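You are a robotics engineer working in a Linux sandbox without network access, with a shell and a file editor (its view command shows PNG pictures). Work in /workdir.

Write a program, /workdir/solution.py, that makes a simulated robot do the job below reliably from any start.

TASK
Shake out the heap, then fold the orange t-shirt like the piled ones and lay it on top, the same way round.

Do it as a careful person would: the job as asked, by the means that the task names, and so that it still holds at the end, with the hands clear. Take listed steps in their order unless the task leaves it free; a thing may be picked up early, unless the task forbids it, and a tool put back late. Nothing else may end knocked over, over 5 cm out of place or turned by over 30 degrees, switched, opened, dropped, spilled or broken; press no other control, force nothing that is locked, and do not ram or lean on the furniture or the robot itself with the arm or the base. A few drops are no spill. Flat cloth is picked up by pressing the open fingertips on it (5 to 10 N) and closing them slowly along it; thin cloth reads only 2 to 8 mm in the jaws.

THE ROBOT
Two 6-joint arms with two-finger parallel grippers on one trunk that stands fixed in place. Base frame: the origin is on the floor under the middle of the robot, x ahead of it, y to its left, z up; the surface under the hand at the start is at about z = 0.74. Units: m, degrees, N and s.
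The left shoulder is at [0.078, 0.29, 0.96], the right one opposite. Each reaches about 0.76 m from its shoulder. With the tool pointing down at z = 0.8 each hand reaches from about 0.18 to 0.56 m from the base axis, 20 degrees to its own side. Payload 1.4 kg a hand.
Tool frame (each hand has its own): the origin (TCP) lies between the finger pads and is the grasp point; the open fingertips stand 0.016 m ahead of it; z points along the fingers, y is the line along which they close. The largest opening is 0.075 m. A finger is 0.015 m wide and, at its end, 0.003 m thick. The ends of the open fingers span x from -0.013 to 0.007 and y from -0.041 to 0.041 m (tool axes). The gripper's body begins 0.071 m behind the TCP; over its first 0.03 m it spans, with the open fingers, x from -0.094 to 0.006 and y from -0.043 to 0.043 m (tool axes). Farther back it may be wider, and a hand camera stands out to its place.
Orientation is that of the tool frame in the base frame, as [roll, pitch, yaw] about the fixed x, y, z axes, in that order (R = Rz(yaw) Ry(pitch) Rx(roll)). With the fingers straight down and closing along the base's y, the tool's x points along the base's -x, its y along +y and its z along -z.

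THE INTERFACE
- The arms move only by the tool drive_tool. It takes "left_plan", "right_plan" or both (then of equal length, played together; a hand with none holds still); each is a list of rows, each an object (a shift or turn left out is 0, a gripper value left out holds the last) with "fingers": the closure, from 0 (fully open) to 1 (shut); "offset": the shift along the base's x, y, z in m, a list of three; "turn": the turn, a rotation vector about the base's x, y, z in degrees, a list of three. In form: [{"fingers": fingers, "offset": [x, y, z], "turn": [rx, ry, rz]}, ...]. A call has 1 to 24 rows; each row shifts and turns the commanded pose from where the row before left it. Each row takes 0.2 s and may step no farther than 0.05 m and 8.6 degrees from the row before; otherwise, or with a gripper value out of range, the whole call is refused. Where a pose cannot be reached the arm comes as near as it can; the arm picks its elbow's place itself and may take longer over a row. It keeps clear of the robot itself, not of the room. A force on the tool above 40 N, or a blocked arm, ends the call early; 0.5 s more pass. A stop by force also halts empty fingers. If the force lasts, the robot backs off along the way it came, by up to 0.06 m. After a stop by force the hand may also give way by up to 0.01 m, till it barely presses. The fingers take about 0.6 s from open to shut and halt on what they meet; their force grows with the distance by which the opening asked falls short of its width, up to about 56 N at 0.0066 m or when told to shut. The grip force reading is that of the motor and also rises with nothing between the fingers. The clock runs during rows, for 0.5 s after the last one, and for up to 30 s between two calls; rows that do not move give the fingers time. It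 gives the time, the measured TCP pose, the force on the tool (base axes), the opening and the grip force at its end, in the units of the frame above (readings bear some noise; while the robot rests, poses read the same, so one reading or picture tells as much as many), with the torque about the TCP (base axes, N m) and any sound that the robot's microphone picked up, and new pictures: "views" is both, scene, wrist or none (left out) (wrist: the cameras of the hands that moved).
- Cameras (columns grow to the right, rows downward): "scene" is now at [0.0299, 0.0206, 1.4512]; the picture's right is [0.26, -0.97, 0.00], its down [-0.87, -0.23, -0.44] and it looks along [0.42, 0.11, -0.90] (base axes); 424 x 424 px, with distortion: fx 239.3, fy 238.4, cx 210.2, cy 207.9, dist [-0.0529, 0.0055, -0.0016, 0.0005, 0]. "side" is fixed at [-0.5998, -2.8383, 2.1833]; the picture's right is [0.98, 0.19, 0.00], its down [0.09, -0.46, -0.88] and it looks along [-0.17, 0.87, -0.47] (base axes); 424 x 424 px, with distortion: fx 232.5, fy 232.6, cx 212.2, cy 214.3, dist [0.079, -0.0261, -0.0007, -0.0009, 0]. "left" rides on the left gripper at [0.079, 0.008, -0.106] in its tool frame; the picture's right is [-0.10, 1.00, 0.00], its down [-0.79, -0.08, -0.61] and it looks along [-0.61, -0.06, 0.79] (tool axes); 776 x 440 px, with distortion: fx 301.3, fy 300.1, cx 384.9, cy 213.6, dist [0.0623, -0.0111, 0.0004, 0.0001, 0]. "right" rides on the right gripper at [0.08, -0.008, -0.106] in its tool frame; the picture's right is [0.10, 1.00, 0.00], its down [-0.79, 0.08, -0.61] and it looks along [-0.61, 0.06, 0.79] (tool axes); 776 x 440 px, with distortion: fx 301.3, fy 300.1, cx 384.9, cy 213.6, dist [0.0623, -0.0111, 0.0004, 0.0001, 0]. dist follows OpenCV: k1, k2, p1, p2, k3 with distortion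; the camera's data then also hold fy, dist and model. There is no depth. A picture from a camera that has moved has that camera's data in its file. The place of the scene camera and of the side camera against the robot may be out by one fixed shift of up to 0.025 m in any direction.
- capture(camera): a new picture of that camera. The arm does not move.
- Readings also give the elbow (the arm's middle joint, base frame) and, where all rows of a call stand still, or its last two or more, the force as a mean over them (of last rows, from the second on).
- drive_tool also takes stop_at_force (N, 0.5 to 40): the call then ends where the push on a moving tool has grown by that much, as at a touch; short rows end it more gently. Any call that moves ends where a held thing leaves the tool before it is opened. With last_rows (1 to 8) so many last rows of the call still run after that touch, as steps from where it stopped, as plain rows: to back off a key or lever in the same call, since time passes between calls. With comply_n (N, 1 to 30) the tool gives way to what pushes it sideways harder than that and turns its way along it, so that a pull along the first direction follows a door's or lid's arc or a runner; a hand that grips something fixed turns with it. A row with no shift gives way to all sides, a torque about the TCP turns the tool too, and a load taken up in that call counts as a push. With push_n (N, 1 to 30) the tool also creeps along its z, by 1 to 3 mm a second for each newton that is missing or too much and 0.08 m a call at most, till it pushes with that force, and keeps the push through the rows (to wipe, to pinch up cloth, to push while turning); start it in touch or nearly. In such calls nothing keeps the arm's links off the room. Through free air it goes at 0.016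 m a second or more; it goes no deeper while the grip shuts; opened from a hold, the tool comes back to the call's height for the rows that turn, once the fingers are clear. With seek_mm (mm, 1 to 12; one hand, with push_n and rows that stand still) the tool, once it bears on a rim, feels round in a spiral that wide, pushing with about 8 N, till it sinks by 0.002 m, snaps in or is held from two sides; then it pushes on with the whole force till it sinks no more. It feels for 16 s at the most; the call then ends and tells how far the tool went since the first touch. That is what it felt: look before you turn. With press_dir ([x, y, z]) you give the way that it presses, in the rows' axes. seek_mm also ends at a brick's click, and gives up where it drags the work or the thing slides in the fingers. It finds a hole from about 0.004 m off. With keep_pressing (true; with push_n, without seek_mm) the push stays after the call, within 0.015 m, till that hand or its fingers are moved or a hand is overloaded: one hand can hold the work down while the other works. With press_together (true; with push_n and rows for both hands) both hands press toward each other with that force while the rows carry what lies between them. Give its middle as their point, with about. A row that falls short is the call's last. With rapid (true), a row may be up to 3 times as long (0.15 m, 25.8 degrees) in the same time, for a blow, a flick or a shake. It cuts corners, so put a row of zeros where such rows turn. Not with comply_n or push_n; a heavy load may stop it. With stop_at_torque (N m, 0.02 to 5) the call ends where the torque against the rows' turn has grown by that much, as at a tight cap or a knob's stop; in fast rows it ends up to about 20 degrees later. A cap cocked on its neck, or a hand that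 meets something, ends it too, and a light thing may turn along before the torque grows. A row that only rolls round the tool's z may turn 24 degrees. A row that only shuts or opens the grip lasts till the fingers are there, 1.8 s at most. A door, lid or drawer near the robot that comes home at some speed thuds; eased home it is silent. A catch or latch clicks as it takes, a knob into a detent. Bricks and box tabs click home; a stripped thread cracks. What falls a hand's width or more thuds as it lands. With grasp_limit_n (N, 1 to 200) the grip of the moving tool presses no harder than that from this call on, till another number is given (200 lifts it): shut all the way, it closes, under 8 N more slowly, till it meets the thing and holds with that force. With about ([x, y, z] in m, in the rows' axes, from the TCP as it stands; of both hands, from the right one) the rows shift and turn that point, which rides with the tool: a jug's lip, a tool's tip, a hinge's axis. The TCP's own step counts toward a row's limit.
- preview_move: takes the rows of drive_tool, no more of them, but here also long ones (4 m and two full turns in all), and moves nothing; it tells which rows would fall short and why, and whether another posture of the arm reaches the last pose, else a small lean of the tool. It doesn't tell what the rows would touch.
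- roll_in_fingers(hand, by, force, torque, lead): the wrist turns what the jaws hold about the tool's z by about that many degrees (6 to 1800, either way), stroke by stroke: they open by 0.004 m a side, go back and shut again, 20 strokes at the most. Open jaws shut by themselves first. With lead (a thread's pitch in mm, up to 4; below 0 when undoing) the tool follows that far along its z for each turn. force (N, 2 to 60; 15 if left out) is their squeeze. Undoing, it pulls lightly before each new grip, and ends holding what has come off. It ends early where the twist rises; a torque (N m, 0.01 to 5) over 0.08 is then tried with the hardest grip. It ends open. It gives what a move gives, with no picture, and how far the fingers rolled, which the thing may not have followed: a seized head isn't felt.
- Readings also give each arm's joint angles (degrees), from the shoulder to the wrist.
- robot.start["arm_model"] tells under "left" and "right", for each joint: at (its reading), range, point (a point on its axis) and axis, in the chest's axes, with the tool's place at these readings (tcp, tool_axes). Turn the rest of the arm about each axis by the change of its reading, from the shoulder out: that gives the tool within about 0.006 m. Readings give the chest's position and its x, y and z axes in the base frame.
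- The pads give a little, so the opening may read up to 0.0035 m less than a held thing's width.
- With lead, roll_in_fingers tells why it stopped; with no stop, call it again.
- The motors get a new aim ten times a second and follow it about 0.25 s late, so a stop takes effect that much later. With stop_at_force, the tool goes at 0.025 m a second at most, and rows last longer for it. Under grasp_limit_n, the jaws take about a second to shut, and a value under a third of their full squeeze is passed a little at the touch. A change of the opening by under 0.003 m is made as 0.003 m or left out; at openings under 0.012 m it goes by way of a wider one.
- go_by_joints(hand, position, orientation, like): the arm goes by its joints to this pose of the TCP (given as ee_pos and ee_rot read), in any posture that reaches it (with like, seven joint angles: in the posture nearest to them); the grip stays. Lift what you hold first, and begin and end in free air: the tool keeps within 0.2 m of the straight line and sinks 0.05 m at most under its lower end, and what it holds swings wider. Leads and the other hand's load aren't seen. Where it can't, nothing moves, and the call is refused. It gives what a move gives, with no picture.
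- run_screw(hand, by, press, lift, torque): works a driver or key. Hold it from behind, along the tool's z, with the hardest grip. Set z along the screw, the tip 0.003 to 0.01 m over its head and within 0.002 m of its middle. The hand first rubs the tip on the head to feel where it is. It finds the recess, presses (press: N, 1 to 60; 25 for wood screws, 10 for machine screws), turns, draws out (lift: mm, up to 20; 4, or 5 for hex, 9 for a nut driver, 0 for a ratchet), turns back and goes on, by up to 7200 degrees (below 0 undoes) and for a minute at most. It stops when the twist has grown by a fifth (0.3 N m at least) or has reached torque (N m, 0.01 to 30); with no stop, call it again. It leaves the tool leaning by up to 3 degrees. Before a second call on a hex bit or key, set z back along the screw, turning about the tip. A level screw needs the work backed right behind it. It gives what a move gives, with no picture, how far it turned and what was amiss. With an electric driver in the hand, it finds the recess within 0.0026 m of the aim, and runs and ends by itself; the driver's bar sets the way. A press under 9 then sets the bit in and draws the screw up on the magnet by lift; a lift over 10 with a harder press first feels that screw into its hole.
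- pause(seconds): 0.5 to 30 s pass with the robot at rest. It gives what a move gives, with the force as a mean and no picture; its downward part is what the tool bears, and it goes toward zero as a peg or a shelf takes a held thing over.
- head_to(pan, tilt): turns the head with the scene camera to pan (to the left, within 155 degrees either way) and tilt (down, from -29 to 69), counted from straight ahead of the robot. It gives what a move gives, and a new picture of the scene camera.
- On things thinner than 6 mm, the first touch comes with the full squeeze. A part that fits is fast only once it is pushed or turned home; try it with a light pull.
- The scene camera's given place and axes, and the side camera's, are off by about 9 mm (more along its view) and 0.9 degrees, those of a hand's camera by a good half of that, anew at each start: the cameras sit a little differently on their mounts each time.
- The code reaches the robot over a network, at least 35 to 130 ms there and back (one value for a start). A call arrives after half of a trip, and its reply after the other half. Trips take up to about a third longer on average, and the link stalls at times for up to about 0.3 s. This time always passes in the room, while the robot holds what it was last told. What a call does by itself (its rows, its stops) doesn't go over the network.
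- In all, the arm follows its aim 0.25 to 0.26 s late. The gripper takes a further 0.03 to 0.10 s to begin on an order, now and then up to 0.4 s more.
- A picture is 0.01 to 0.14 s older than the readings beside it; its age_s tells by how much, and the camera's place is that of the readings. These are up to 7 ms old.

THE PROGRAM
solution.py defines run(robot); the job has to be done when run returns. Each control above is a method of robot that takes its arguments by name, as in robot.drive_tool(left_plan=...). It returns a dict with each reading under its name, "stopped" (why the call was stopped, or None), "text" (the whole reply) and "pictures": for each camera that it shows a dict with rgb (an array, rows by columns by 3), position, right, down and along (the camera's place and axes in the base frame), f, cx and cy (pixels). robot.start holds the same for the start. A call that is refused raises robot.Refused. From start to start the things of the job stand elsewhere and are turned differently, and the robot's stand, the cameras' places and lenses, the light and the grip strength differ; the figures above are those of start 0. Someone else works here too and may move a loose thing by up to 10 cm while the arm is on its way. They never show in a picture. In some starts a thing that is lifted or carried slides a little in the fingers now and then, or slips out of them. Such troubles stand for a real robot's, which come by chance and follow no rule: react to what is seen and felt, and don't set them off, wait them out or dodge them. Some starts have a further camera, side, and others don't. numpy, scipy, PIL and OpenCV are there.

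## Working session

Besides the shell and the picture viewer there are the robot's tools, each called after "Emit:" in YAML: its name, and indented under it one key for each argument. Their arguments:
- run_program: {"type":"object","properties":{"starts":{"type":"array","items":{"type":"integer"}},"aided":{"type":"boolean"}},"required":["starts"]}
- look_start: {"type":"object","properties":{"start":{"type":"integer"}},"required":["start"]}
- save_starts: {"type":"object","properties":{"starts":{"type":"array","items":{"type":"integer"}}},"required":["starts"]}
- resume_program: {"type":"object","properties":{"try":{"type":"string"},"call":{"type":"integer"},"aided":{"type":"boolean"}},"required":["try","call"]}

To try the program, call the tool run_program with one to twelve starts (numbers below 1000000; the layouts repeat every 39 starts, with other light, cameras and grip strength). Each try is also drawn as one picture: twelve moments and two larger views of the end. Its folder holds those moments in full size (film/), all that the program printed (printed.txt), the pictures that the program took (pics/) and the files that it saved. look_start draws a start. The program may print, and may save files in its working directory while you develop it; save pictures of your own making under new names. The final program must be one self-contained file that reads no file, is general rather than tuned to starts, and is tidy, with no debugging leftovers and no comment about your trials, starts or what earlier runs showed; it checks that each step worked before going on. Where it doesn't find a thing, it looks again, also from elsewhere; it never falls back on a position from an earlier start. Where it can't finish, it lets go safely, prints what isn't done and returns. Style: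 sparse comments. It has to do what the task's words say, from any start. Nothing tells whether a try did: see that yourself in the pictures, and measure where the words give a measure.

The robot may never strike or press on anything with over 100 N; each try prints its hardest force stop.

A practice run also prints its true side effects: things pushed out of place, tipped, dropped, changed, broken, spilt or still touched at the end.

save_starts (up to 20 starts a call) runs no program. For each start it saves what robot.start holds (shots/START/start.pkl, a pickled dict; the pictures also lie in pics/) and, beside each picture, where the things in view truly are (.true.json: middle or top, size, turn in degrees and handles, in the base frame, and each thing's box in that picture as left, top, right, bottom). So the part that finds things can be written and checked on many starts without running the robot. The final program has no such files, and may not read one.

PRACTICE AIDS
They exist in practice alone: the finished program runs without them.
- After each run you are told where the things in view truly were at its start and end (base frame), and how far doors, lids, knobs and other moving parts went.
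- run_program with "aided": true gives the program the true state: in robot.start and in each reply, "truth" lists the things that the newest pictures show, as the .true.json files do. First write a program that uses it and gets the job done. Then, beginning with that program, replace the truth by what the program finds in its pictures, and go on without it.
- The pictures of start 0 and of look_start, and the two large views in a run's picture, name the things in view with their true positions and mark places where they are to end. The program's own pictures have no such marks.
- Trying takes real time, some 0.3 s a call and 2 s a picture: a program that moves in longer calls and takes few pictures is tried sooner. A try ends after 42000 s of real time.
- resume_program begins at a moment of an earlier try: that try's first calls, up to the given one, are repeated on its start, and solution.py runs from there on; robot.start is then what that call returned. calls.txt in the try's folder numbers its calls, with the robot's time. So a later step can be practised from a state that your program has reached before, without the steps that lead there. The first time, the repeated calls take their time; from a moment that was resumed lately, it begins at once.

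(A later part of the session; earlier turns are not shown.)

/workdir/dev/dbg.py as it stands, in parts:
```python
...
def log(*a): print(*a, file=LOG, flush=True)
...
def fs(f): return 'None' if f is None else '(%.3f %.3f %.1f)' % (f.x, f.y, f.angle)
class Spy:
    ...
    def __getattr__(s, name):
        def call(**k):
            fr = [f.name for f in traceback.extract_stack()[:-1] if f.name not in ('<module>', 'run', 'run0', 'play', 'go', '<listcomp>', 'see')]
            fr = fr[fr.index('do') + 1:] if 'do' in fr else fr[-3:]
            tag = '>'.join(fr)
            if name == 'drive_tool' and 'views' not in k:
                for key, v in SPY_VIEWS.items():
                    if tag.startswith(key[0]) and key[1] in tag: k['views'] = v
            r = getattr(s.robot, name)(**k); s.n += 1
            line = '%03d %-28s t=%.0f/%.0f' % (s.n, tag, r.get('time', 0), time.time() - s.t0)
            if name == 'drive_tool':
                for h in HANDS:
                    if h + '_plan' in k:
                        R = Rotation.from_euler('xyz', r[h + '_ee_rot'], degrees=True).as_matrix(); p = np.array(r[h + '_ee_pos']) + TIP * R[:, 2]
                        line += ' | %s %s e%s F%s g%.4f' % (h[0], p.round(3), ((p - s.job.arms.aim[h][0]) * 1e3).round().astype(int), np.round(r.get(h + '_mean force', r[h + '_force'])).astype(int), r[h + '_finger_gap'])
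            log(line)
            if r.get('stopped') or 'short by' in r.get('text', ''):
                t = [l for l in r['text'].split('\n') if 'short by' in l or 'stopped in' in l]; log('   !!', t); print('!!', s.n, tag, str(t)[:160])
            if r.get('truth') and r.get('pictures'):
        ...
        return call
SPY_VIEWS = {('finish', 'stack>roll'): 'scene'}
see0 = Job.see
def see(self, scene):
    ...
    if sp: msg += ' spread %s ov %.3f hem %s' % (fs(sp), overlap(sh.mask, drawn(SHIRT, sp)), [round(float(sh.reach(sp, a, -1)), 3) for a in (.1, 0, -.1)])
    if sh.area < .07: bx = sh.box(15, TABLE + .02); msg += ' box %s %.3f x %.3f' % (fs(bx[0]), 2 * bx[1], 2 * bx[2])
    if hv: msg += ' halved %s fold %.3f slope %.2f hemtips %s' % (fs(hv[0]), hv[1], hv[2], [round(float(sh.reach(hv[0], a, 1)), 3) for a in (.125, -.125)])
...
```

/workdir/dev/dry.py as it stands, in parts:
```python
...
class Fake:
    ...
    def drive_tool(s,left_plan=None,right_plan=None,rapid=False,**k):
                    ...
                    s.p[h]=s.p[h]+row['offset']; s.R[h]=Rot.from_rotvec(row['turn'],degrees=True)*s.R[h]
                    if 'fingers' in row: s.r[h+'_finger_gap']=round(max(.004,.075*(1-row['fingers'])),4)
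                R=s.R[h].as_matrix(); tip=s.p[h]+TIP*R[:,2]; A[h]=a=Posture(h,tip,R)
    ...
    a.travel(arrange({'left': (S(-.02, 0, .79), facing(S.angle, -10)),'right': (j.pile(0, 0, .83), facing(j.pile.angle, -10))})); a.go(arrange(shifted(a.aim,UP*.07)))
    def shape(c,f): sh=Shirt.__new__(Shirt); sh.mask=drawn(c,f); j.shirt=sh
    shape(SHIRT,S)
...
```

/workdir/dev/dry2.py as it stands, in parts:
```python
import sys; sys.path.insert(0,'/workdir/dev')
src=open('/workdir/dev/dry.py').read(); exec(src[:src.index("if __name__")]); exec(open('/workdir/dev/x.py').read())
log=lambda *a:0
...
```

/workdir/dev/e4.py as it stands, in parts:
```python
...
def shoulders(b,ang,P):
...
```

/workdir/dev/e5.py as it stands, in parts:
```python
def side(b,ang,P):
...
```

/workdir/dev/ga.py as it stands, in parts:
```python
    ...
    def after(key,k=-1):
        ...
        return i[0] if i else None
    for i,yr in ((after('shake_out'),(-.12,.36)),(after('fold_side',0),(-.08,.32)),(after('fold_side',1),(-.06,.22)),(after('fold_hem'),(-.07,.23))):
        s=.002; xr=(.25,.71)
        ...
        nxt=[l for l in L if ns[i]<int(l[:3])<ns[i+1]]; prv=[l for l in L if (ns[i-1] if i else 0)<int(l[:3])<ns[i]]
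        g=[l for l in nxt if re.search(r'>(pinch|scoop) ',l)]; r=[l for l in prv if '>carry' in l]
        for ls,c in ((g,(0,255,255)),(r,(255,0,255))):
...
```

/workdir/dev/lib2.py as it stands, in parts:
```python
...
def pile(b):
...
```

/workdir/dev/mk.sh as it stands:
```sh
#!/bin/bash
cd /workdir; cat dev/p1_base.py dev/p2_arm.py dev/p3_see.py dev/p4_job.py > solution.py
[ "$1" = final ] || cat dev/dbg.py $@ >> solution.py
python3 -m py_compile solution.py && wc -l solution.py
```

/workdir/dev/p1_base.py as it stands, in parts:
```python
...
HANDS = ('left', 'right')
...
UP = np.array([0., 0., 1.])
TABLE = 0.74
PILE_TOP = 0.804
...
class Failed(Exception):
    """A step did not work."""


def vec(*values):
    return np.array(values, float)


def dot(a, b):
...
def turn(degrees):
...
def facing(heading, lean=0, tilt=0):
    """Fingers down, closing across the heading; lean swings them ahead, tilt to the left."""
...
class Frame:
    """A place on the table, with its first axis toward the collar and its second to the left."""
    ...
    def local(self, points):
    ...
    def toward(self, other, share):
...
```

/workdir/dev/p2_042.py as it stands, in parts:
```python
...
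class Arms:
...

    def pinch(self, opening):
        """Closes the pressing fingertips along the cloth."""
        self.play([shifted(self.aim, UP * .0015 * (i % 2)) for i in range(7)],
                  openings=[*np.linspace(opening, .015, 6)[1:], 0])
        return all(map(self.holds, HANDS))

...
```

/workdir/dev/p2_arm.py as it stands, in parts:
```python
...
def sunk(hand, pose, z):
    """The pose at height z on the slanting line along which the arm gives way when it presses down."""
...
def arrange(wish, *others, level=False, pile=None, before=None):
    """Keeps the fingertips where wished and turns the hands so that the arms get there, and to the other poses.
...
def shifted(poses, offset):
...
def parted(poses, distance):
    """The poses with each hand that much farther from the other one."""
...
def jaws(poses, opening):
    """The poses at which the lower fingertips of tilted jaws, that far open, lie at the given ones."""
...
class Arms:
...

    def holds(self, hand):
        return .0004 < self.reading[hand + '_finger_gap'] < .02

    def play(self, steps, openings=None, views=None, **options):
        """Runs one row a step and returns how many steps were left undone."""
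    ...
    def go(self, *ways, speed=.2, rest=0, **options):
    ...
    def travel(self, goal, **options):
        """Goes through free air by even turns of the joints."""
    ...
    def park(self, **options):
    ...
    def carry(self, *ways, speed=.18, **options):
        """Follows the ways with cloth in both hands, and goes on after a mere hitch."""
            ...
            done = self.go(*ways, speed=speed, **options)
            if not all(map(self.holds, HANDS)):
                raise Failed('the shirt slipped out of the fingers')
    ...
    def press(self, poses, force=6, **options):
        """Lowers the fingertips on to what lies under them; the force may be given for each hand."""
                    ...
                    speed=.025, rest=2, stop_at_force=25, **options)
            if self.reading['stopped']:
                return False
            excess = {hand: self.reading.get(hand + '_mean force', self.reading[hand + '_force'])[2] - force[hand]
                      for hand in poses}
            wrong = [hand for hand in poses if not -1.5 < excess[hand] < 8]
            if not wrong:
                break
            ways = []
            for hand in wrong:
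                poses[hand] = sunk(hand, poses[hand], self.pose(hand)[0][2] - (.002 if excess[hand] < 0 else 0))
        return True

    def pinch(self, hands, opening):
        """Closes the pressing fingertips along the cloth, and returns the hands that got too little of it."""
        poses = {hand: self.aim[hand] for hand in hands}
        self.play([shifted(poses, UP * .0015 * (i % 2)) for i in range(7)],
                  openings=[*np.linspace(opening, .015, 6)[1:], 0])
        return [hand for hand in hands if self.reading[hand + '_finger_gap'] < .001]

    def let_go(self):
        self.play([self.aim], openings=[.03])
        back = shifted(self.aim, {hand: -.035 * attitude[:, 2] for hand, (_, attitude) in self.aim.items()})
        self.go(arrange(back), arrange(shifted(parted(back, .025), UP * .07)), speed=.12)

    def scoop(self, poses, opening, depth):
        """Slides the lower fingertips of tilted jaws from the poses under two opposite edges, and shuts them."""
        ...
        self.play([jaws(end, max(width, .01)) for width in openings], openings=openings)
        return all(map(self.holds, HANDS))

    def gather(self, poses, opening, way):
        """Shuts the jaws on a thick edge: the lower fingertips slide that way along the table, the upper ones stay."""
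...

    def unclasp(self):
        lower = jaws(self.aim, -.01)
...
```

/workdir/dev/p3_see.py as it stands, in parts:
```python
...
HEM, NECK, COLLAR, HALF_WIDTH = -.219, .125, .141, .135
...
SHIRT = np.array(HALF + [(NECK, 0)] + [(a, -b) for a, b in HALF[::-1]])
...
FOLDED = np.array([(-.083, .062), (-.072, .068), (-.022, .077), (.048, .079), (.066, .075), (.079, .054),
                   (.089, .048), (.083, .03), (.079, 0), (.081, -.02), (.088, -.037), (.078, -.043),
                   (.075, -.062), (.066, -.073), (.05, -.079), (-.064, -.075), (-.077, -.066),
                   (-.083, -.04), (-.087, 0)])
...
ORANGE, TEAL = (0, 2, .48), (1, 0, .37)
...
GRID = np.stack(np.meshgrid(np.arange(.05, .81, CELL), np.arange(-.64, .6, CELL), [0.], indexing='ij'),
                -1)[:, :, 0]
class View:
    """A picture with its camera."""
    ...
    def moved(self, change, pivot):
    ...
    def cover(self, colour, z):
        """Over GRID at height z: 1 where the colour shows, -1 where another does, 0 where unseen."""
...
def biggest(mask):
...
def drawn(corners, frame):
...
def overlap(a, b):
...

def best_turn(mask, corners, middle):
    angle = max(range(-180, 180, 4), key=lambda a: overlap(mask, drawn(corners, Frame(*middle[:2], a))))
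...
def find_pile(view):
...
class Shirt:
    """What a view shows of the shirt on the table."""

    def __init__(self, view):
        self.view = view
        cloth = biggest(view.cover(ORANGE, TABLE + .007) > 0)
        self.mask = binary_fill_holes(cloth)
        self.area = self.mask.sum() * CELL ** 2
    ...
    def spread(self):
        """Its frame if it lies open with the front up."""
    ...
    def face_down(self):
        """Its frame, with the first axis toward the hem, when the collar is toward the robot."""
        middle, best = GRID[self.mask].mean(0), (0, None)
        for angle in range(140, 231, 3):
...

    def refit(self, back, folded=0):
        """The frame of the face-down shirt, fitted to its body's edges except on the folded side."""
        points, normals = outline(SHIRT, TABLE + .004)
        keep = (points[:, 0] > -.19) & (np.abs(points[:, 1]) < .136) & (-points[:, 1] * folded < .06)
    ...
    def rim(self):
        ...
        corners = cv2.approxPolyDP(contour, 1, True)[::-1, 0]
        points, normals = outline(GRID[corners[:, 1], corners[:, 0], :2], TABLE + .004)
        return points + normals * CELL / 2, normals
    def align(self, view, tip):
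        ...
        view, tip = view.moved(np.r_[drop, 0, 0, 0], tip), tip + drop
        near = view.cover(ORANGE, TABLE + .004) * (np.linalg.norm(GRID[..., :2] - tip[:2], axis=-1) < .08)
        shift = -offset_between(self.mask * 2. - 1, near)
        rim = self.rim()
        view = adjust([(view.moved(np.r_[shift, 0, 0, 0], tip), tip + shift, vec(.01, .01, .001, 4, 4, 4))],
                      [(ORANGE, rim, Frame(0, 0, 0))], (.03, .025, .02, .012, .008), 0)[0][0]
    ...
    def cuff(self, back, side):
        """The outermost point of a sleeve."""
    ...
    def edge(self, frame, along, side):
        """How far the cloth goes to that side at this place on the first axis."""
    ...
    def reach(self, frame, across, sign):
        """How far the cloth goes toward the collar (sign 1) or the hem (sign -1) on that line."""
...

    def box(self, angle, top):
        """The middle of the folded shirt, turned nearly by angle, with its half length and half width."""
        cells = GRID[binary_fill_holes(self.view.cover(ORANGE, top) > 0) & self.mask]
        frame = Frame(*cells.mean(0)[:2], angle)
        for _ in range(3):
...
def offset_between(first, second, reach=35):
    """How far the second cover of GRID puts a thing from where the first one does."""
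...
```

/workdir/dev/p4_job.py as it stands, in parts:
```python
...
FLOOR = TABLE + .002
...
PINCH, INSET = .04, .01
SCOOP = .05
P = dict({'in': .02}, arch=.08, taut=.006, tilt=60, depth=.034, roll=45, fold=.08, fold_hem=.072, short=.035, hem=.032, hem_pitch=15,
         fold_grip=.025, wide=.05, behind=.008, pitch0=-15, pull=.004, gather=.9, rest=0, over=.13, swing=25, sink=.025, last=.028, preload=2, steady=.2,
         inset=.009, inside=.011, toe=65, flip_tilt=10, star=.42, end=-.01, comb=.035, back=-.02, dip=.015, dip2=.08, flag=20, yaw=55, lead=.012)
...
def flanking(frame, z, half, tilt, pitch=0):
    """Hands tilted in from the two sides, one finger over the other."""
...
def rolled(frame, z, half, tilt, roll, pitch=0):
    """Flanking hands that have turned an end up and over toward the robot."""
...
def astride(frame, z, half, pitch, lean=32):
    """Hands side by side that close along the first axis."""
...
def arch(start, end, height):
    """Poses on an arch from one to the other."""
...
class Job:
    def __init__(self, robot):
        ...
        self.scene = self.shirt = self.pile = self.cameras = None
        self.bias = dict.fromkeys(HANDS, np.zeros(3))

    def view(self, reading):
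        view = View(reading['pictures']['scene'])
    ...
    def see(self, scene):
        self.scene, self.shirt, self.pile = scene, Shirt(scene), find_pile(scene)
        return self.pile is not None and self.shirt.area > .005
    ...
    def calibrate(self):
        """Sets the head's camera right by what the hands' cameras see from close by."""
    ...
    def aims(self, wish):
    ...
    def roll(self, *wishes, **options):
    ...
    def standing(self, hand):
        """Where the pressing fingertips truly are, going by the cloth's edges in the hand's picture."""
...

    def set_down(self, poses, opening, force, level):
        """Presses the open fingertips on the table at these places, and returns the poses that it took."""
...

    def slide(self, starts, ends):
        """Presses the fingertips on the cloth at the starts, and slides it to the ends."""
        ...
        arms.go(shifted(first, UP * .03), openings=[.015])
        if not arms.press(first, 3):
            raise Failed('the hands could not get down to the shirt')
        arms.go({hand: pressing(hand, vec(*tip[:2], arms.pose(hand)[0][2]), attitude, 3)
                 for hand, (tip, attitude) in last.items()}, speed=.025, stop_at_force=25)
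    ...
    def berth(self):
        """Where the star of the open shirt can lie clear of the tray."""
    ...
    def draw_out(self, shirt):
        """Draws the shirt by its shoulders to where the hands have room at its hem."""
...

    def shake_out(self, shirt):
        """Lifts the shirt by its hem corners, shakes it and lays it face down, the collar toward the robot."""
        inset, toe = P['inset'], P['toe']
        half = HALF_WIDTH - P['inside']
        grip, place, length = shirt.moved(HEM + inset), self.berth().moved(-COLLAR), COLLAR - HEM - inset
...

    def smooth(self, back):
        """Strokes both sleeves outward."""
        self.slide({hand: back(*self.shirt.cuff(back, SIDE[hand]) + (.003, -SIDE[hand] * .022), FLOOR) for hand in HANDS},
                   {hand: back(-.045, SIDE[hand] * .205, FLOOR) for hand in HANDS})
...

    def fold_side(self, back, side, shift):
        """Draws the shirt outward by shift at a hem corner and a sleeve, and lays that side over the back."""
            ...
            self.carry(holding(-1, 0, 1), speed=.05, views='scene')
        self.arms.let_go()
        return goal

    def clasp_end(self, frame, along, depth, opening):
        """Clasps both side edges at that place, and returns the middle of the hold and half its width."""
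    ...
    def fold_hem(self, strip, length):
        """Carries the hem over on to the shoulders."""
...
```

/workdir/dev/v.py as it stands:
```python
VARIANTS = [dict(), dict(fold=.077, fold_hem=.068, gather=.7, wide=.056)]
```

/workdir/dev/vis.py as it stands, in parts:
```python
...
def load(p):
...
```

View /workdir/m.png

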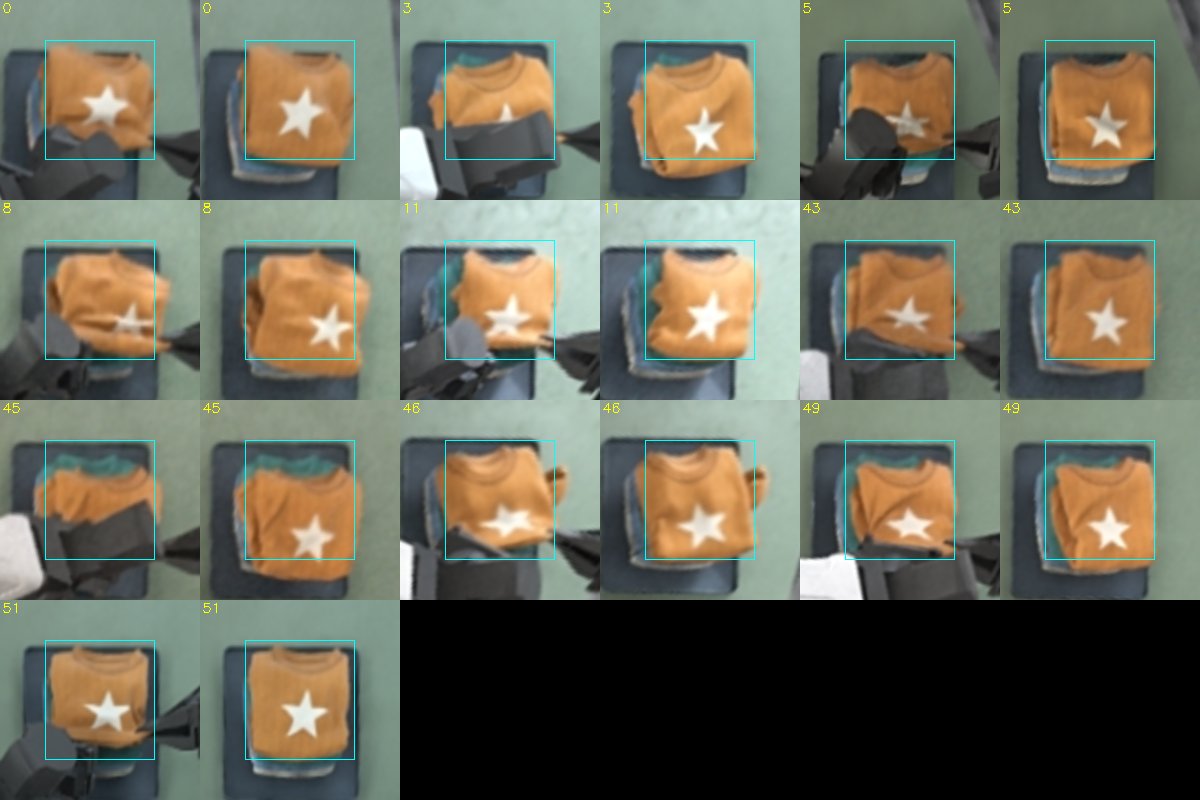

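```bash
cd /workdir; cp dev/p3_see.py dev/p3_047.py; python3 - <<'E'
s=open('dev/p1_base.py').read()
s=s.replace('''    """A step did not work."""
''','''    """A step did not work."""


class Missed(Failed):
    """A grip did not work, and the shirt still lies much as it did."""
''')
open('dev/p1_base.py','w').write(s)

s=open('dev/p3_see.py').read()
s=s.replace('''    """What a view shows of the shirt on the table."""

    def __init__(self, view):
        self.view = view
        cloth = biggest(view.cover(ORANGE, TABLE + .007) > 0)
''','''    """What a view shows of the shirt, whose edges are that much higher than those of open cloth on the table."""

    def __init__(self, view, rise=0.):
        self.view, self.rise = view, rise
        cloth = biggest(view.cover(ORANGE, TABLE + .007 + rise) > 0)
''')
s=s.replace("corners[:, 0], :2], TABLE + .004)","corners[:, 0], :2], TABLE + .004 + self.rise)")
s=s.replace('''        near = view.cover(ORANGE, TABLE + .004) * (np.linalg.norm(GRID[..., :2] - tip[:2], axis=-1) < .08)
        shift = -offset_between(self.mask * 2. - 1, near)
        rim = self.rim()
''','''        near = view.cover(ORANGE, TABLE + .004 + self.rise) * (np.linalg.norm(GRID[..., :2] - tip[:2], axis=-1) < .08)
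        shift = -offset_between(self.mask * 2. - 1, near)
        rim = self.rim()
        if self.rise:
            rim = silhouette(*rim, view.position + shift, .6 * self.rise)
''')
s=s.replace('''def best_turn(''','''def silhouette(points, normals, eye, radius):
    """Where the eye sees a rounded edge end, without the far stretches that it only grazes."""
    rays = points - eye
    slant = dot(rays, normals) / -rays[:, 2:]
    keep = slant[:, 0] < 1
    return (points + normals * radius * (np.hypot(slant, 1) - 1))[keep], normals[keep]


def best_turn(''')
a=s.index('    def box(self'); b=s.index("        frame = Frame(*cells.mean(0)[:2], angle)")
s=s[:a]+'''    def box(self, angle):
        """The middle of the folded shirt, turned nearly by angle, with its half length and half width."""
        cells = GRID[self.mask]
'''+s[b:]
s=s.replace('''    def refit(self, back, folded=0):
        """The frame of the face-down shirt, fitted to its body's edges except on the folded side."""
''','''    def half_folded(self, angle):
        """The same frame, turned nearly by angle, when the right side is folded in."""
        return self.refit(self.cover_by(np.c_[-SHIRT[:, 0], np.maximum(SHIRT[:, 1], -.08)], angle), -1)

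    def cover_by(self, corners, angle):
        """The frame at that angle in which these corners cover it best."""
        frame = Frame(.4, 0, angle)
        frame = Frame(*(frame(0, 0) + GRID[self.mask].mean(0) - GRID[drawn(corners, frame)].mean(0))[:2], angle)
        return Frame(*(frame(0, 0) + offset_between(drawn(corners, frame) * 1., self.mask * 1.))[:2], angle)

    def refit(self, back, folded=0):
        """The frame of the face-down shirt, fitted to its body's edges except on the folded side."""
''')
a=s.index("        middle, best = GRID[self.mask].mean(0), (0, None)"); b=s.index("    def half_folded")
s=s[:a]+'''        frames = [self.cover_by(SHIRT, angle) for angle in range(140, 231, 3)]
        return self.refit(max(frames, key=lambda frame: overlap(self.mask, drawn(SHIRT, frame))).moved(angle=-180))

'''+s[b:]
open('dev/p3_see.py','w').write(s)

s=open('dev/p2_arm.py').read()
a=s.index('    def unclasp(self)')
s=s[:a]+'''    def unclasp(self, way):
        """Opens tilted jaws and draws them off the cloth's end along the way."""
        self.play([self.aim] * 2, openings=[.032])
        out = arrange(shifted(self.aim, way), before=self.aim)
        self.go(out, speed=.06)
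        self.go(*(arrange(shifted(parted(out, .5 * rise), UP * rise)) for rise in (.03, .06, .1)), speed=.15)
'''
s=s.replace('''        self.play([self.aim], openings=[.03])
        back = shifted(self.aim, {hand: -.035 * attitude[:, 2] for hand, (_, attitude) in self.aim.items()})
        self.go(arrange(back), arrange(shifted(parted(back, .025), UP * .07)), speed=.12)''','''        self.play([self.aim] * 2, openings=[.03])
        back = shifted(self.aim, {hand: -.04 * attitude[:, 2] for hand, (_, attitude) in self.aim.items()})
        self.go(arrange(back), arrange(shifted(parted(back, .025), UP * .07)), speed=.1)''')
s=s.replace('''        """Closes the pressing fingertips along the cloth, and returns the hands that got too little of it."""
        poses = {hand: self.aim[hand] for hand in hands}
        self.play([shifted(poses, UP * .0015 * (i % 2)) for i in range(7)],
                  openings=[*np.linspace(opening, .015, 6)[1:], 0])
        return [hand for hand in hands if self.reading[hand + '_finger_gap'] < .001]
''','''        """Closes the pressing fingertips along the cloth."""
        self.play([shifted(self.aim, UP * .0015 * (i % 2)) for i in range(7)],
                  openings=[*np.linspace(opening, .015, 6)[1:], 0])
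''').replace("def pinch(self, hands, opening)","def pinch(self, opening)")
s=s.replace('''    def holds(self, hand):
        return .0004 < self.reading[hand + '_finger_gap'] < .02
''','''    def hold(self, least=.0004):
        """Whether both hands have at least that much cloth between their fingers."""
        return all(least < self.reading[hand + '_finger_gap'] < .02 for hand in HANDS)
''')
s=s.replace("if not all(map(self.holds, HANDS)):","if not self.hold():")
s=s.replace('''        else:
            return False
        openings =''','''        else:
            raise Missed('the fingers could not get under the shirt')
        openings =''')
s=s.replace("        return all(map(self.holds, HANDS))\n","")
s=s.replace('''            if self.reading['stopped']:
                return False
''','''            if self.reading['stopped']:
                raise Missed('the hands could not get down to the shirt')
''').replace('''            if not wrong:
                break
''','''            if not wrong:
                return
''').replace('''(.002 if excess[hand] < 0 else 0))
        return True
''','''(.002 if excess[hand] < 0 else 0))
''')
open('dev/p2_arm.py','w').write(s)

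s=open('dev/p4_job.py').read()
s=s.replace("        self.bias = dict.fromkeys(HANDS, np.zeros(3))\n\n    def view","        self.bias, self.misses, self.angle, self.rise = dict.fromkeys(HANDS, np.zeros(3)), 0, 0, 0\n\n    def view")
s=s.replace("scene, Shirt(scene), find_pile(scene)","scene, Shirt(scene, self.rise), find_pile(scene)")
a=s.index('    def set_down(self'); b=s.index('    def slide(self')
s=s[:a]+'''    def set_down(self, poses, opening, force, dips=None):
        """Presses the open fingertips on the table at these places, and returns the poses that it took.

        The jaws are brought to these slopes (degrees along the tool's y) if any are given.
        """
        arms, places = self.arms, {hand: tip for hand, (tip, _) in poses.items()}
        clear = UP * (.025 + 1.5 * self.rise)
        arms.travel(arrange(shifted(parted(poses, .025), UP * .11), pile=self.pile))
        ways, self.bias = [shifted(poses, clear + UP * .005)], dict.fromkeys(HANDS, np.zeros(3))
        for tries_left in (2, 1, 0):
            arms.go(*ways, openings=[opening])
            arms.press(poses, force, views='wrist')
            better, right = {}, True
            for hand, pose in poses.items():
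                aim, attitude = sunk(hand, pose, arms.pose(hand)[0][2] - .001)
                tip, true, agreement = self.standing(hand)
                self.bias[hand] = arms.pose(hand)[0] - tip
                miss = (places[hand] - tip)[:2]
                slope = np.cross(UP, true[:, 1]) * (np.degrees(true[2, 1]) - dips[hand] if dips else 0)
                right &= np.linalg.norm(miss) < .005 and np.linalg.norm(slope) < 2
                better[hand] = aim + vec(*miss, 0), turn(slope) @ attitude
            if right or not tries_left:
                return poses
            poses, ways = better, [shifted(arms.aim, clear), shifted(better, clear - UP * .007)]

    def take(self, wish):
        """Pinches up the shirt at its edge with both hands, and returns their poses."""
        poses = arrange(wish, shifted(wish, UP * .04), level=True, pile=self.pile)
        middle, dip = GRID[self.shirt.mask].mean(0), P['outer'] + self.misses
        dips = {hand: dip * np.sign((middle - tip)[:2] @ attitude[:2, 1]) for hand, (tip, attitude) in poses.items()}
        self.set_down({hand: (tip, attitude @ turn([dips[hand] * attitude[2, 2], 0, 0]))
                       for hand, (tip, attitude) in poses.items()}, PINCH, 6 + self.misses, dips)
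        self.arms.pinch(PINCH)
        if not self.arms.hold(.0009):
            raise Missed('the fingers got no hold of the shirt')
        return poses

    def straddle(self, wish, opening, *others):
        """Sets the lower fingertips of tilted jaws on the table at the wished places; the others are reached too."""
        fitted = arrange(jaws(wish, opening), jaws(shifted(wish, UP * .04), opening), *others, pile=self.pile)
        return self.set_down(jaws({hand: (wish[hand][0], fitted[hand][1]) for hand in HANDS}, opening), opening, 3)

'''+s[b:]
s=s.replace('''        if not arms.press(first, 3):
            raise Failed('the hands could not get down to the shirt')
''','''        arms.press(first, 3)
''')
s=s.replace('''    def shake_out(self, shirt):
        """Lifts the shirt by its hem corners, shakes it and lays it face down, the collar toward the robot."""
        inset, toe = P['inset'], P['toe']
''','''    def shake_out(self):
        """Lifts the shirt by its hem corners, shakes it and lays it face down, the collar toward the robot."""
        shirt = self.shirt.spread()
        if min(shirt(HEM, across)[0] for across in (-.125, .125)) < (.25 if self.misses else .27):
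            self.draw_out(shirt)
            self.look()
            shirt = self.shirt.spread()
        inset, toe = P['inset'], P['toe']
''')
s=s.replace('''    def smooth(self, back):
        """Strokes both sleeves outward."""
        self.slide(''','''    def smooth(self):
        """Strokes both sleeves outward if one is tucked in."""
        back = self.shirt.face_down()
        if min(abs(self.shirt.cuff(back, side)[1]) for side in (-1, 1)) > .2:
            return
        self.slide(''')
s=s.replace('''    def fold_side(self, back, side, shift):''','''    def fold_right(self):
        back, rim = self.shirt.face_down(), self.rim()
        self.fold_side(back, -1, max(back.y - max(rim + .15, np.clip(rim + .19, .055, .07)), 0))

    def fold_left(self):
        back = self.shirt.half_folded(self.angle)
        self.fold_side(back, 1, max(self.rim() + .19 - back(-.08, 0)[1], 0))
        self.rise = .005

    def fold_side(self, back, side, shift):''')
s=s.replace('''        self.arms.let_go()
        return goal
''','''        self.arms.let_go()
        self.angle = goal.angle
''')
a=s.index('    def clasp_end(self')
s=s[:a]+'''    def fold_hem(self):
        """Clasps the hem from both sides and carries it over on to the shoulders."""
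        strip, length, _ = self.shirt.box(self.angle)
        along, depth = min(self.shirt.reach(strip, across, 1) for across in (-.045, .045)) - P['hem_grip'], P['depth']
        right, left = (self.shirt.edge(strip, along - .005, side) for side in (-1, 1))
        grip, half = strip.moved(along, (left + right) / 2), (left - right) / 2 + .012
        wish = flanking(grip, FLOOR, half, P['tilt'])
        poses = self.straddle(wish, SCOOP, jaws(shifted(parted(wish, -depth), UP * .005), .02))
        self.arms.scoop(poses, SCOOP, depth)
        if not self.arms.hold(.002):
            raise Missed('the fingers got no hold of the hem')
        half += .004 - depth
        start = self.aims(flanking(grip, FLOOR + .02, half, P['tilt']))
        laid = self.aims(rolled(strip.moved(-length + P['hem']), FLOOR + .04, half, 50, 112, P['hem_pitch']))
        self.arms.carry(start, *map(arrange, arch(start, laid, P['arch'])), speed=.12)
        self.arms.unclasp(-strip.axes[0] * P['off'] + UP * .004)
        self.angle, self.rise = strip.angle, .013

    def landing(self):
        """Where the collar end of the shirt that is being laid on the pile lies, as the frame of a piled one."""
        shirt, frame = Shirt(self.view(self.arms.reading), PILE_TOP - TABLE + .007), self.pile
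        for _ in range(2):
            sides = [[shirt.edge(frame, along, side) for side in (-1, 1)] for along in (.025, .04, .055)]
            frame = frame.moved(0, np.median(np.mean(sides, 1)))
            right, left = (max(shirt.reach(frame, side * across, 1) for across in (.03, .04, .05)) for side in (-1, 1))
            frame = frame.moved((left + right) / 2 - P['tips'])
        return frame.moved(angle=np.degrees((right - left) / .09))

    def stack(self):
        """Lifts the folded shirt by its fold, and lays it on the pile front up, the collar first."""
        packet, length, _ = self.shirt.box(self.angle)
        opening = P['wide']
        right, left = (self.shirt.edge(packet, length - .03, side) for side in (-1, 1))
        grip, half = packet.moved(0, (left + right) / 2), max((left - right) / 2 - P['in'], .045)
        right, left = (self.shirt.reach(grip, side * half, 1) for side in (-1, 1))
        grip = grip.moved((left + right) / 2, 0, np.degrees((right - left) / 2 / half)).moved(P['behind'])
        self.arms.gather(self.straddle(astride(grip, FLOOR, half, P['pitch0']), opening), opening, -grip.axes[0])
        if not self.arms.hold(.0052 - .001 * self.misses):
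            raise Missed('the fingers got no hold of the fold')
        grip, half, hang = grip.moved(-opening * .8), half + P['pull'], 2 * length - P['fold_grip']
        high = PILE_TOP + hang + .03
        self.roll(*(astride(grip.moved(-back), z, half, pitch) for back, z, pitch in (
            (0, FLOOR + .025, -10), (.015, FLOOR + .08, -10), (.06, FLOOR + .15, 0), (.06, high, 10))), speed=.12)

        def drape(place):
            end, down = place.moved(P['fold_grip'] - length), hang - P['sink']
            return [astride(Frame(*(end(0, 0) + self.pile.axes[0] * along)[:2], end.angle), z, half, pitch)
                    for along, z, pitch in ((P['over'], high, 35), (P['over'], PILE_TOP + down, 35),
                                            (P['over'] * .55, PILE_TOP + down * .62, 45),
                                            (.015, PILE_TOP + .045, 50), (0, PILE_TOP + P['last'], 50))]

        place = self.pile.moved(P['rest'])
        over = place.moved(P['fold_grip'] - length + P['over'])
        self.roll(*(astride(grip.moved(-.06).toward(over, share), high, half, 10 + 25 * share)
                    for share in (.25, .5, .75, 1)), speed=.15)
        self.roll(*drape(place)[1:], speed=.08, views='scene')
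        for _ in range(3):
            lies, before = self.landing(), place
            along, across, _ = self.pile.local(lies(0, 0))
            angle = np.clip(lies.angle - self.pile.angle, -10, 10)
            if max(abs(along), abs(across), abs(angle) / 800) < .007:
                break
            place = Frame(*(place(0, 0) + self.pile(0, 0) - lies(0, 0))[:2], place.angle - angle)
            if abs(across) < .009 and along - abs(angle) / 1000 > -.004:
                self.roll(drape(place)[-1], speed=.04, views='scene')
            else:
                self.roll(*drape(before)[-2::-1], *drape(place), speed=.08, views='scene')
        self.arms.let_go()

    def attempt(self, step):
        """Looks and takes the step; after a missed grip it lets go and starts the step anew."""
        for self.misses in range(4):
            self.look()
            try:
                return step()
            except Missed as miss:
                reason = str(miss)
                self.arms.go({hand: (self.arms.pose(hand)[0] + UP * .008, self.arms.aim[hand][1]) for hand in HANDS}, speed=.05)
                self.arms.let_go()
        raise Failed(reason)

    def do(self):
        self.look()
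        self.calibrate()
        for step in (self.shake_out, self.smooth, self.fold_right, self.fold_left, self.fold_hem, self.stack):
            self.attempt(step)
        self.arms.park()


def run(robot):
    Job(robot).do()
'''
s=s.replace("P = dict({'in': .02}, ","P = dict({'in': .027}, outer=1.5, hem_grip=.018, off=.035, tips=.086, ").replace("rest=0,","rest=.018,").replace("wide=.05, behind=.008","wide=.056, behind=.01").replace("gather=.9","gather=.8").replace("hem=.032","hem=.028").replace("depth=.034","depth=.038")
open('dev/p4_job.py','w').write(s)

s=open('dev/dbg.py').read()
s=s.replace("sh.box(15, TABLE + .02)","sh.box(8)").replace("'<listcomp>', 'see')","'<listcomp>', 'see', 'attempt')")
s=s.replace("SPY_VIEWS = {('finish', 'stack>roll'): 'scene'}","SPY_VIEWS = {('stack', 'roll'): 'both', ('fold_hem', 'carry'): 'both'}")
s+='''land0 = Job.landing
def landing(self):
    f = land0(self); log('       landing', (self.pile.local(f(0, 0))[:2] * 1e3).round(), round(f.angle - self.pile.angle, 1)); return f
Job.landing = landing
miss0 = Missed.__init__
def minit(self, *a): miss0(self, *a); log('   MISSED', *a); print('missed:', *a)
Missed.__init__ = minit
'''
s=s.replace("print('!!', s.n, tag, str(t)[:160])","print('!!', s.n, tag, str(t)[2:32])")
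open('dev/dbg.py','w').write(s)

s=open('dev/dry.py').read()
a=s.index("    def shape(c,f)")
s=s[:a]+'''    def shape(c,f): sh=Shirt.__new__(Shirt); sh.mask=drawn(c,f); sh.rise=0; sh.spread=sh.face_down=lambda:f; sh.half_folded=lambda a:f; j.shirt=sh
    shape(SHIRT,S)
    def look(): a.park(); shape(SHIRT,Frame(.51,(S.y+j.berth().y)/2,S.angle/3))
    j.look=look; j.overhang=lambda *a:dict(left=0,right=0); j.landing=lambda:j.pile.moved(.0,.012)
    j.shake_out(); a.park(); S=j.berth(); shape(SHIRT*(-1,.9),S); j.smooth(); a.park(); rim=j.rim(); shape(SHIRT*(-1,1),S)
    j.fold_right(); a.park(); G=S.moved(0,-max(S.y-max(rim+.15,np.clip(rim+.19,.055,.07)),0)); shape(SHIRT*(-1,1),G)
    j.fold_left(); a.park(); S=G.moved(0,max(rim+.19-G(-.08,0)[1],0)); shape(np.c_[-SHIRT[:,0]*.94-.008,SHIRT[:,1].clip(-.075,.075)],S)
    j.fold_hem(); a.park(); shape(np.c_[(-SHIRT[:,0]).clip(-1,.03),SHIRT[:,1].clip(-.08,.08)],S); j.stack(); a.park()
    print(n,'t %.0f'%(r.r['time']),r.stats)
'''
open('dev/dry.py','w').write(s)
s=open('dev/ga.py').read()
s=s.replace("after('shake_out'),","after('smooth') or after('shake_out'),").replace("after('fold_side',0)","after('fold_right')").replace("after('fold_side',1)","after('fold_left')").replace(">(pinch|scoop) ",">(pinch|scoop|gather) ")
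open('dev/ga.py','w').write(s)
E
python3 - <<'E'
exec(open('/workdir/dev/p1_base.py').read())
A=facing(20,10); print((A@turn([2*A[2,2],0,0]))[2,1], np.sin(np.radians(2)))
E
python3 dev/dry.py 0 1 3 12 17
```

```text
0.03384735539373336 0.03489949670250097Traceback (most recent call last):
  File "/workdir/dev/dry.py", line 55, in <module>
    j.fold_hem(); a.park(); shape(np.c_[(-SHIRT[:,0]).clip(-1,.03),SHIRT[:,1].clip(-.08,.08)],S); j.stack(); a.park()
                                                                                                  ~~~~~~~^^
  File "<string>", line 1020, in stack
Missed: the fingers got no hold of the fold
```

```bash
cd /workdir; sed -i 's/max(.004,.075/max(.007,.075/' dev/dry.py; python3 dev/dry.py 0 1 3 12 17; cat > dev/x.py <<'E'
import sys,glob,re,pickle,os
sys.path.insert(0,'/workdir/dev'); from sv import *
import vis
exec(open('/workdir/dev/p4_job.py').read())
for n in (0,3,5,8,11,43,45,46,49,51):
    d='runs/047_start%d'%n; j=Job.__new__(Job)
    sh,tw=pickle.load(open(d+'/cam.pkl','rb')); v=View(vis.load(sorted(glob.glob(d+'/pics/*_scene.png'))[-2])); v.position=v.position+sh; v.axes=v.axes@tw
    j.pile=Frame(*map(float,re.findall(r'see: pile \(([^)]*)\)',open(d+'/log.txt').read())[-1].split())); j.view=lambda r:v; j.arms=j; j.reading=0
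    f=j.landing(); fs=sorted(glob.glob(d+'/see*.npz'))
    a=Shirt(load(fs[-3])); b=a.half_folded(Shirt(load(fs[-4])).face_down().angle); o=Shirt(load(fs[-4])).face_down()
    print(n,(j.pile.local(f(0,0))[:2]*1e3).round(),round(f.angle-j.pile.angle,1),'| %.3f %.3f %.1f -> %.3f %.3f %.1f'%(o.x,o.y,o.angle,b.x,b.y,b.angle),[np.round(Shirt(load(fs[i]),r).box(8)[1:],3)*2 for i,r in ((-2,.005),(-1,.013))])
E
python3 dev/x.py
```

```text
0 t 171 {'stack:1035>roll': {'slackl': -31}, 'stack:1037>roll': {'slackl': -30}, 'stack:1048>roll': {'slackl': -48}}
1 t 170 {}
3 t 185 {}
12 t 189 {'stack:1018>straddle': {'slackr': -19, 'gap': 18}, 'stack:1018>gather': {'slackr': -6}}
17 t 186 {}
0 [-8.  2.] -7.0 | 0.433 0.112 2.3 -> 0.436 0.043 1.5 [array([0.34 , 0.138]), array([0.174, 0.158])]
3 [-25.   8.] 11.7 | 0.431 0.105 0.9 -> 0.426 0.042 -4.2 [array([0.338, 0.15 ]), array([0.172, 0.168])]
5 [-17.  -6.] 7.3 | 0.439 0.104 0.6 -> 0.436 0.045 -2.3 [array([0.336, 0.146]), array([0.176, 0.156])]
8 [-17. -12.] -2.9 | 0.444 0.145 3.5 -> 0.431 0.041 5.8 [array([0.34 , 0.152]), array([0.172, 0.168])]
11 [-20. -12.] -4.0 | 0.433 0.085 10.4 -> 0.437 0.044 8.3 [array([0.344, 0.142]), array([0.172, 0.168])]
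43 [-15.  -4.] -6.2 | 0.436 0.101 4.6 -> 0.433 0.043 2.7 [array([0.34 , 0.148]), array([0.174, 0.16 ])]
45 [220.   0.] -202.8 | 0.451 0.092 8.2 -> 0.462 0.043 6.6 [array([0.334, 0.142]), array([0.18 , 0.174])]
46 [-14.  -6.] 7.9 | 0.436 0.105 5.6 -> 0.441 0.050 1.6 [array([0.34, 0.14]), array([0.182, 0.17 ])]
49 [-172.   -0.] 0.0 | 0.443 0.089 6.5 -> 0.445 0.053 5.9 [array([0.34 , 0.126]), array([0.18, 0.16])]
51 [-9.  2.] -3.8 | 0.408 0.185 3.8 -> 0.399 0.063 3.4 [array([0.336, 0.138]), array([0.164, 0.15 ])]
```

```bash
cd /workdir; python3 - <<'E'
s=open('dev/p3_see.py').read()
s=s.replace('''    def __init__(self, view, rise=0.):''','''    def __init__(self, view, rise=0., region=True):''').replace("cloth = biggest(view.cover(ORANGE, TABLE + .007 + rise) > 0)","cloth = biggest((view.cover(ORANGE, TABLE + .007 + rise) > 0) & region)")
open('dev/p3_see.py','w').write(s)
s=open('dev/p4_job.py').read()
s=s.replace("        shirt, frame = Shirt(self.view(self.arms.reading), PILE_TOP - TABLE + .007), self.pile\n","        frame, region = self.pile, drawn(FOLDED * 1.6, self.pile.moved(.02))\n        shirt = Shirt(self.view(self.arms.reading), PILE_TOP - TABLE + .007, region)\n")
s=s.replace('''            return [astride(Frame(*(end(0, 0) + self.pile.axes[0] * along)[:2], end.angle), z, half, pitch)
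                    for along, z, pitch in ((P['over'], high, 35), (P['over'], PILE_TOP + down, 35),
                                            (P['over'] * .55, PILE_TOP + down * .62, 45),''','''            over = P['over']
            while over > .07 and np.linalg.norm((end(0, half) + self.pile.axes[0] * over)[:2] - (.06, .3)) > .78:
                over -= .005
            return [astride(Frame(*(end(0, 0) + self.pile.axes[0] * along)[:2], end.angle), z, half, pitch)
                    for along, z, pitch in ((over, high, 35), (over, PILE_TOP + down, 35),
                                            (P['over'] * .55, PILE_TOP + down * .62, 45),''')
s=s.replace("over = place.moved(P['fold_grip'] - length + P['over'])\n","over = Frame(*np.mean([tip for tip, _ in drape(place)[0].values()], 0)[:2], place.angle)\n")
open('dev/p4_job.py','w').write(s)
E
python3 dev/dry.py 0 11; python3 dev/x.py | cut -c1-24 | tr '\n' ';'; echo "VARIANTS = [dict(), dict(fold=.08, fold_hem=.064, depth=.042)]" > dev/v.py; dev/mk.sh dev/v.py;  for i in 2 3 4; do cp dev/p${i}_[ajs]*.py dev/p${i}_048.py; done
```

```text
0 t 169 {'stack:1052>roll': {'slackl': -24}}
11 t 185 {'stack:1052>roll': {'slackl': -30}}
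0 [-8.  2.] -7.0 | 0.433;3 [-25.   8.] 11.7 | 0.4;5 [-17.  -6.] 7.3 | 0.43;8 [-17. -12.] -2.9 | 0.4;11 [-20. -12.] -4.0 | 0.;43 [-15.  -4.] -6.2 | 0.;45 [-39.  -1.] 0.0 | 0.4;46 [-14.  -6.] 7.9 | 0.4;49 [-28.  -8.] 3.0 | 0.4;51 [-9.  2.] -3.8 | 0.40;1188 solution.py
```

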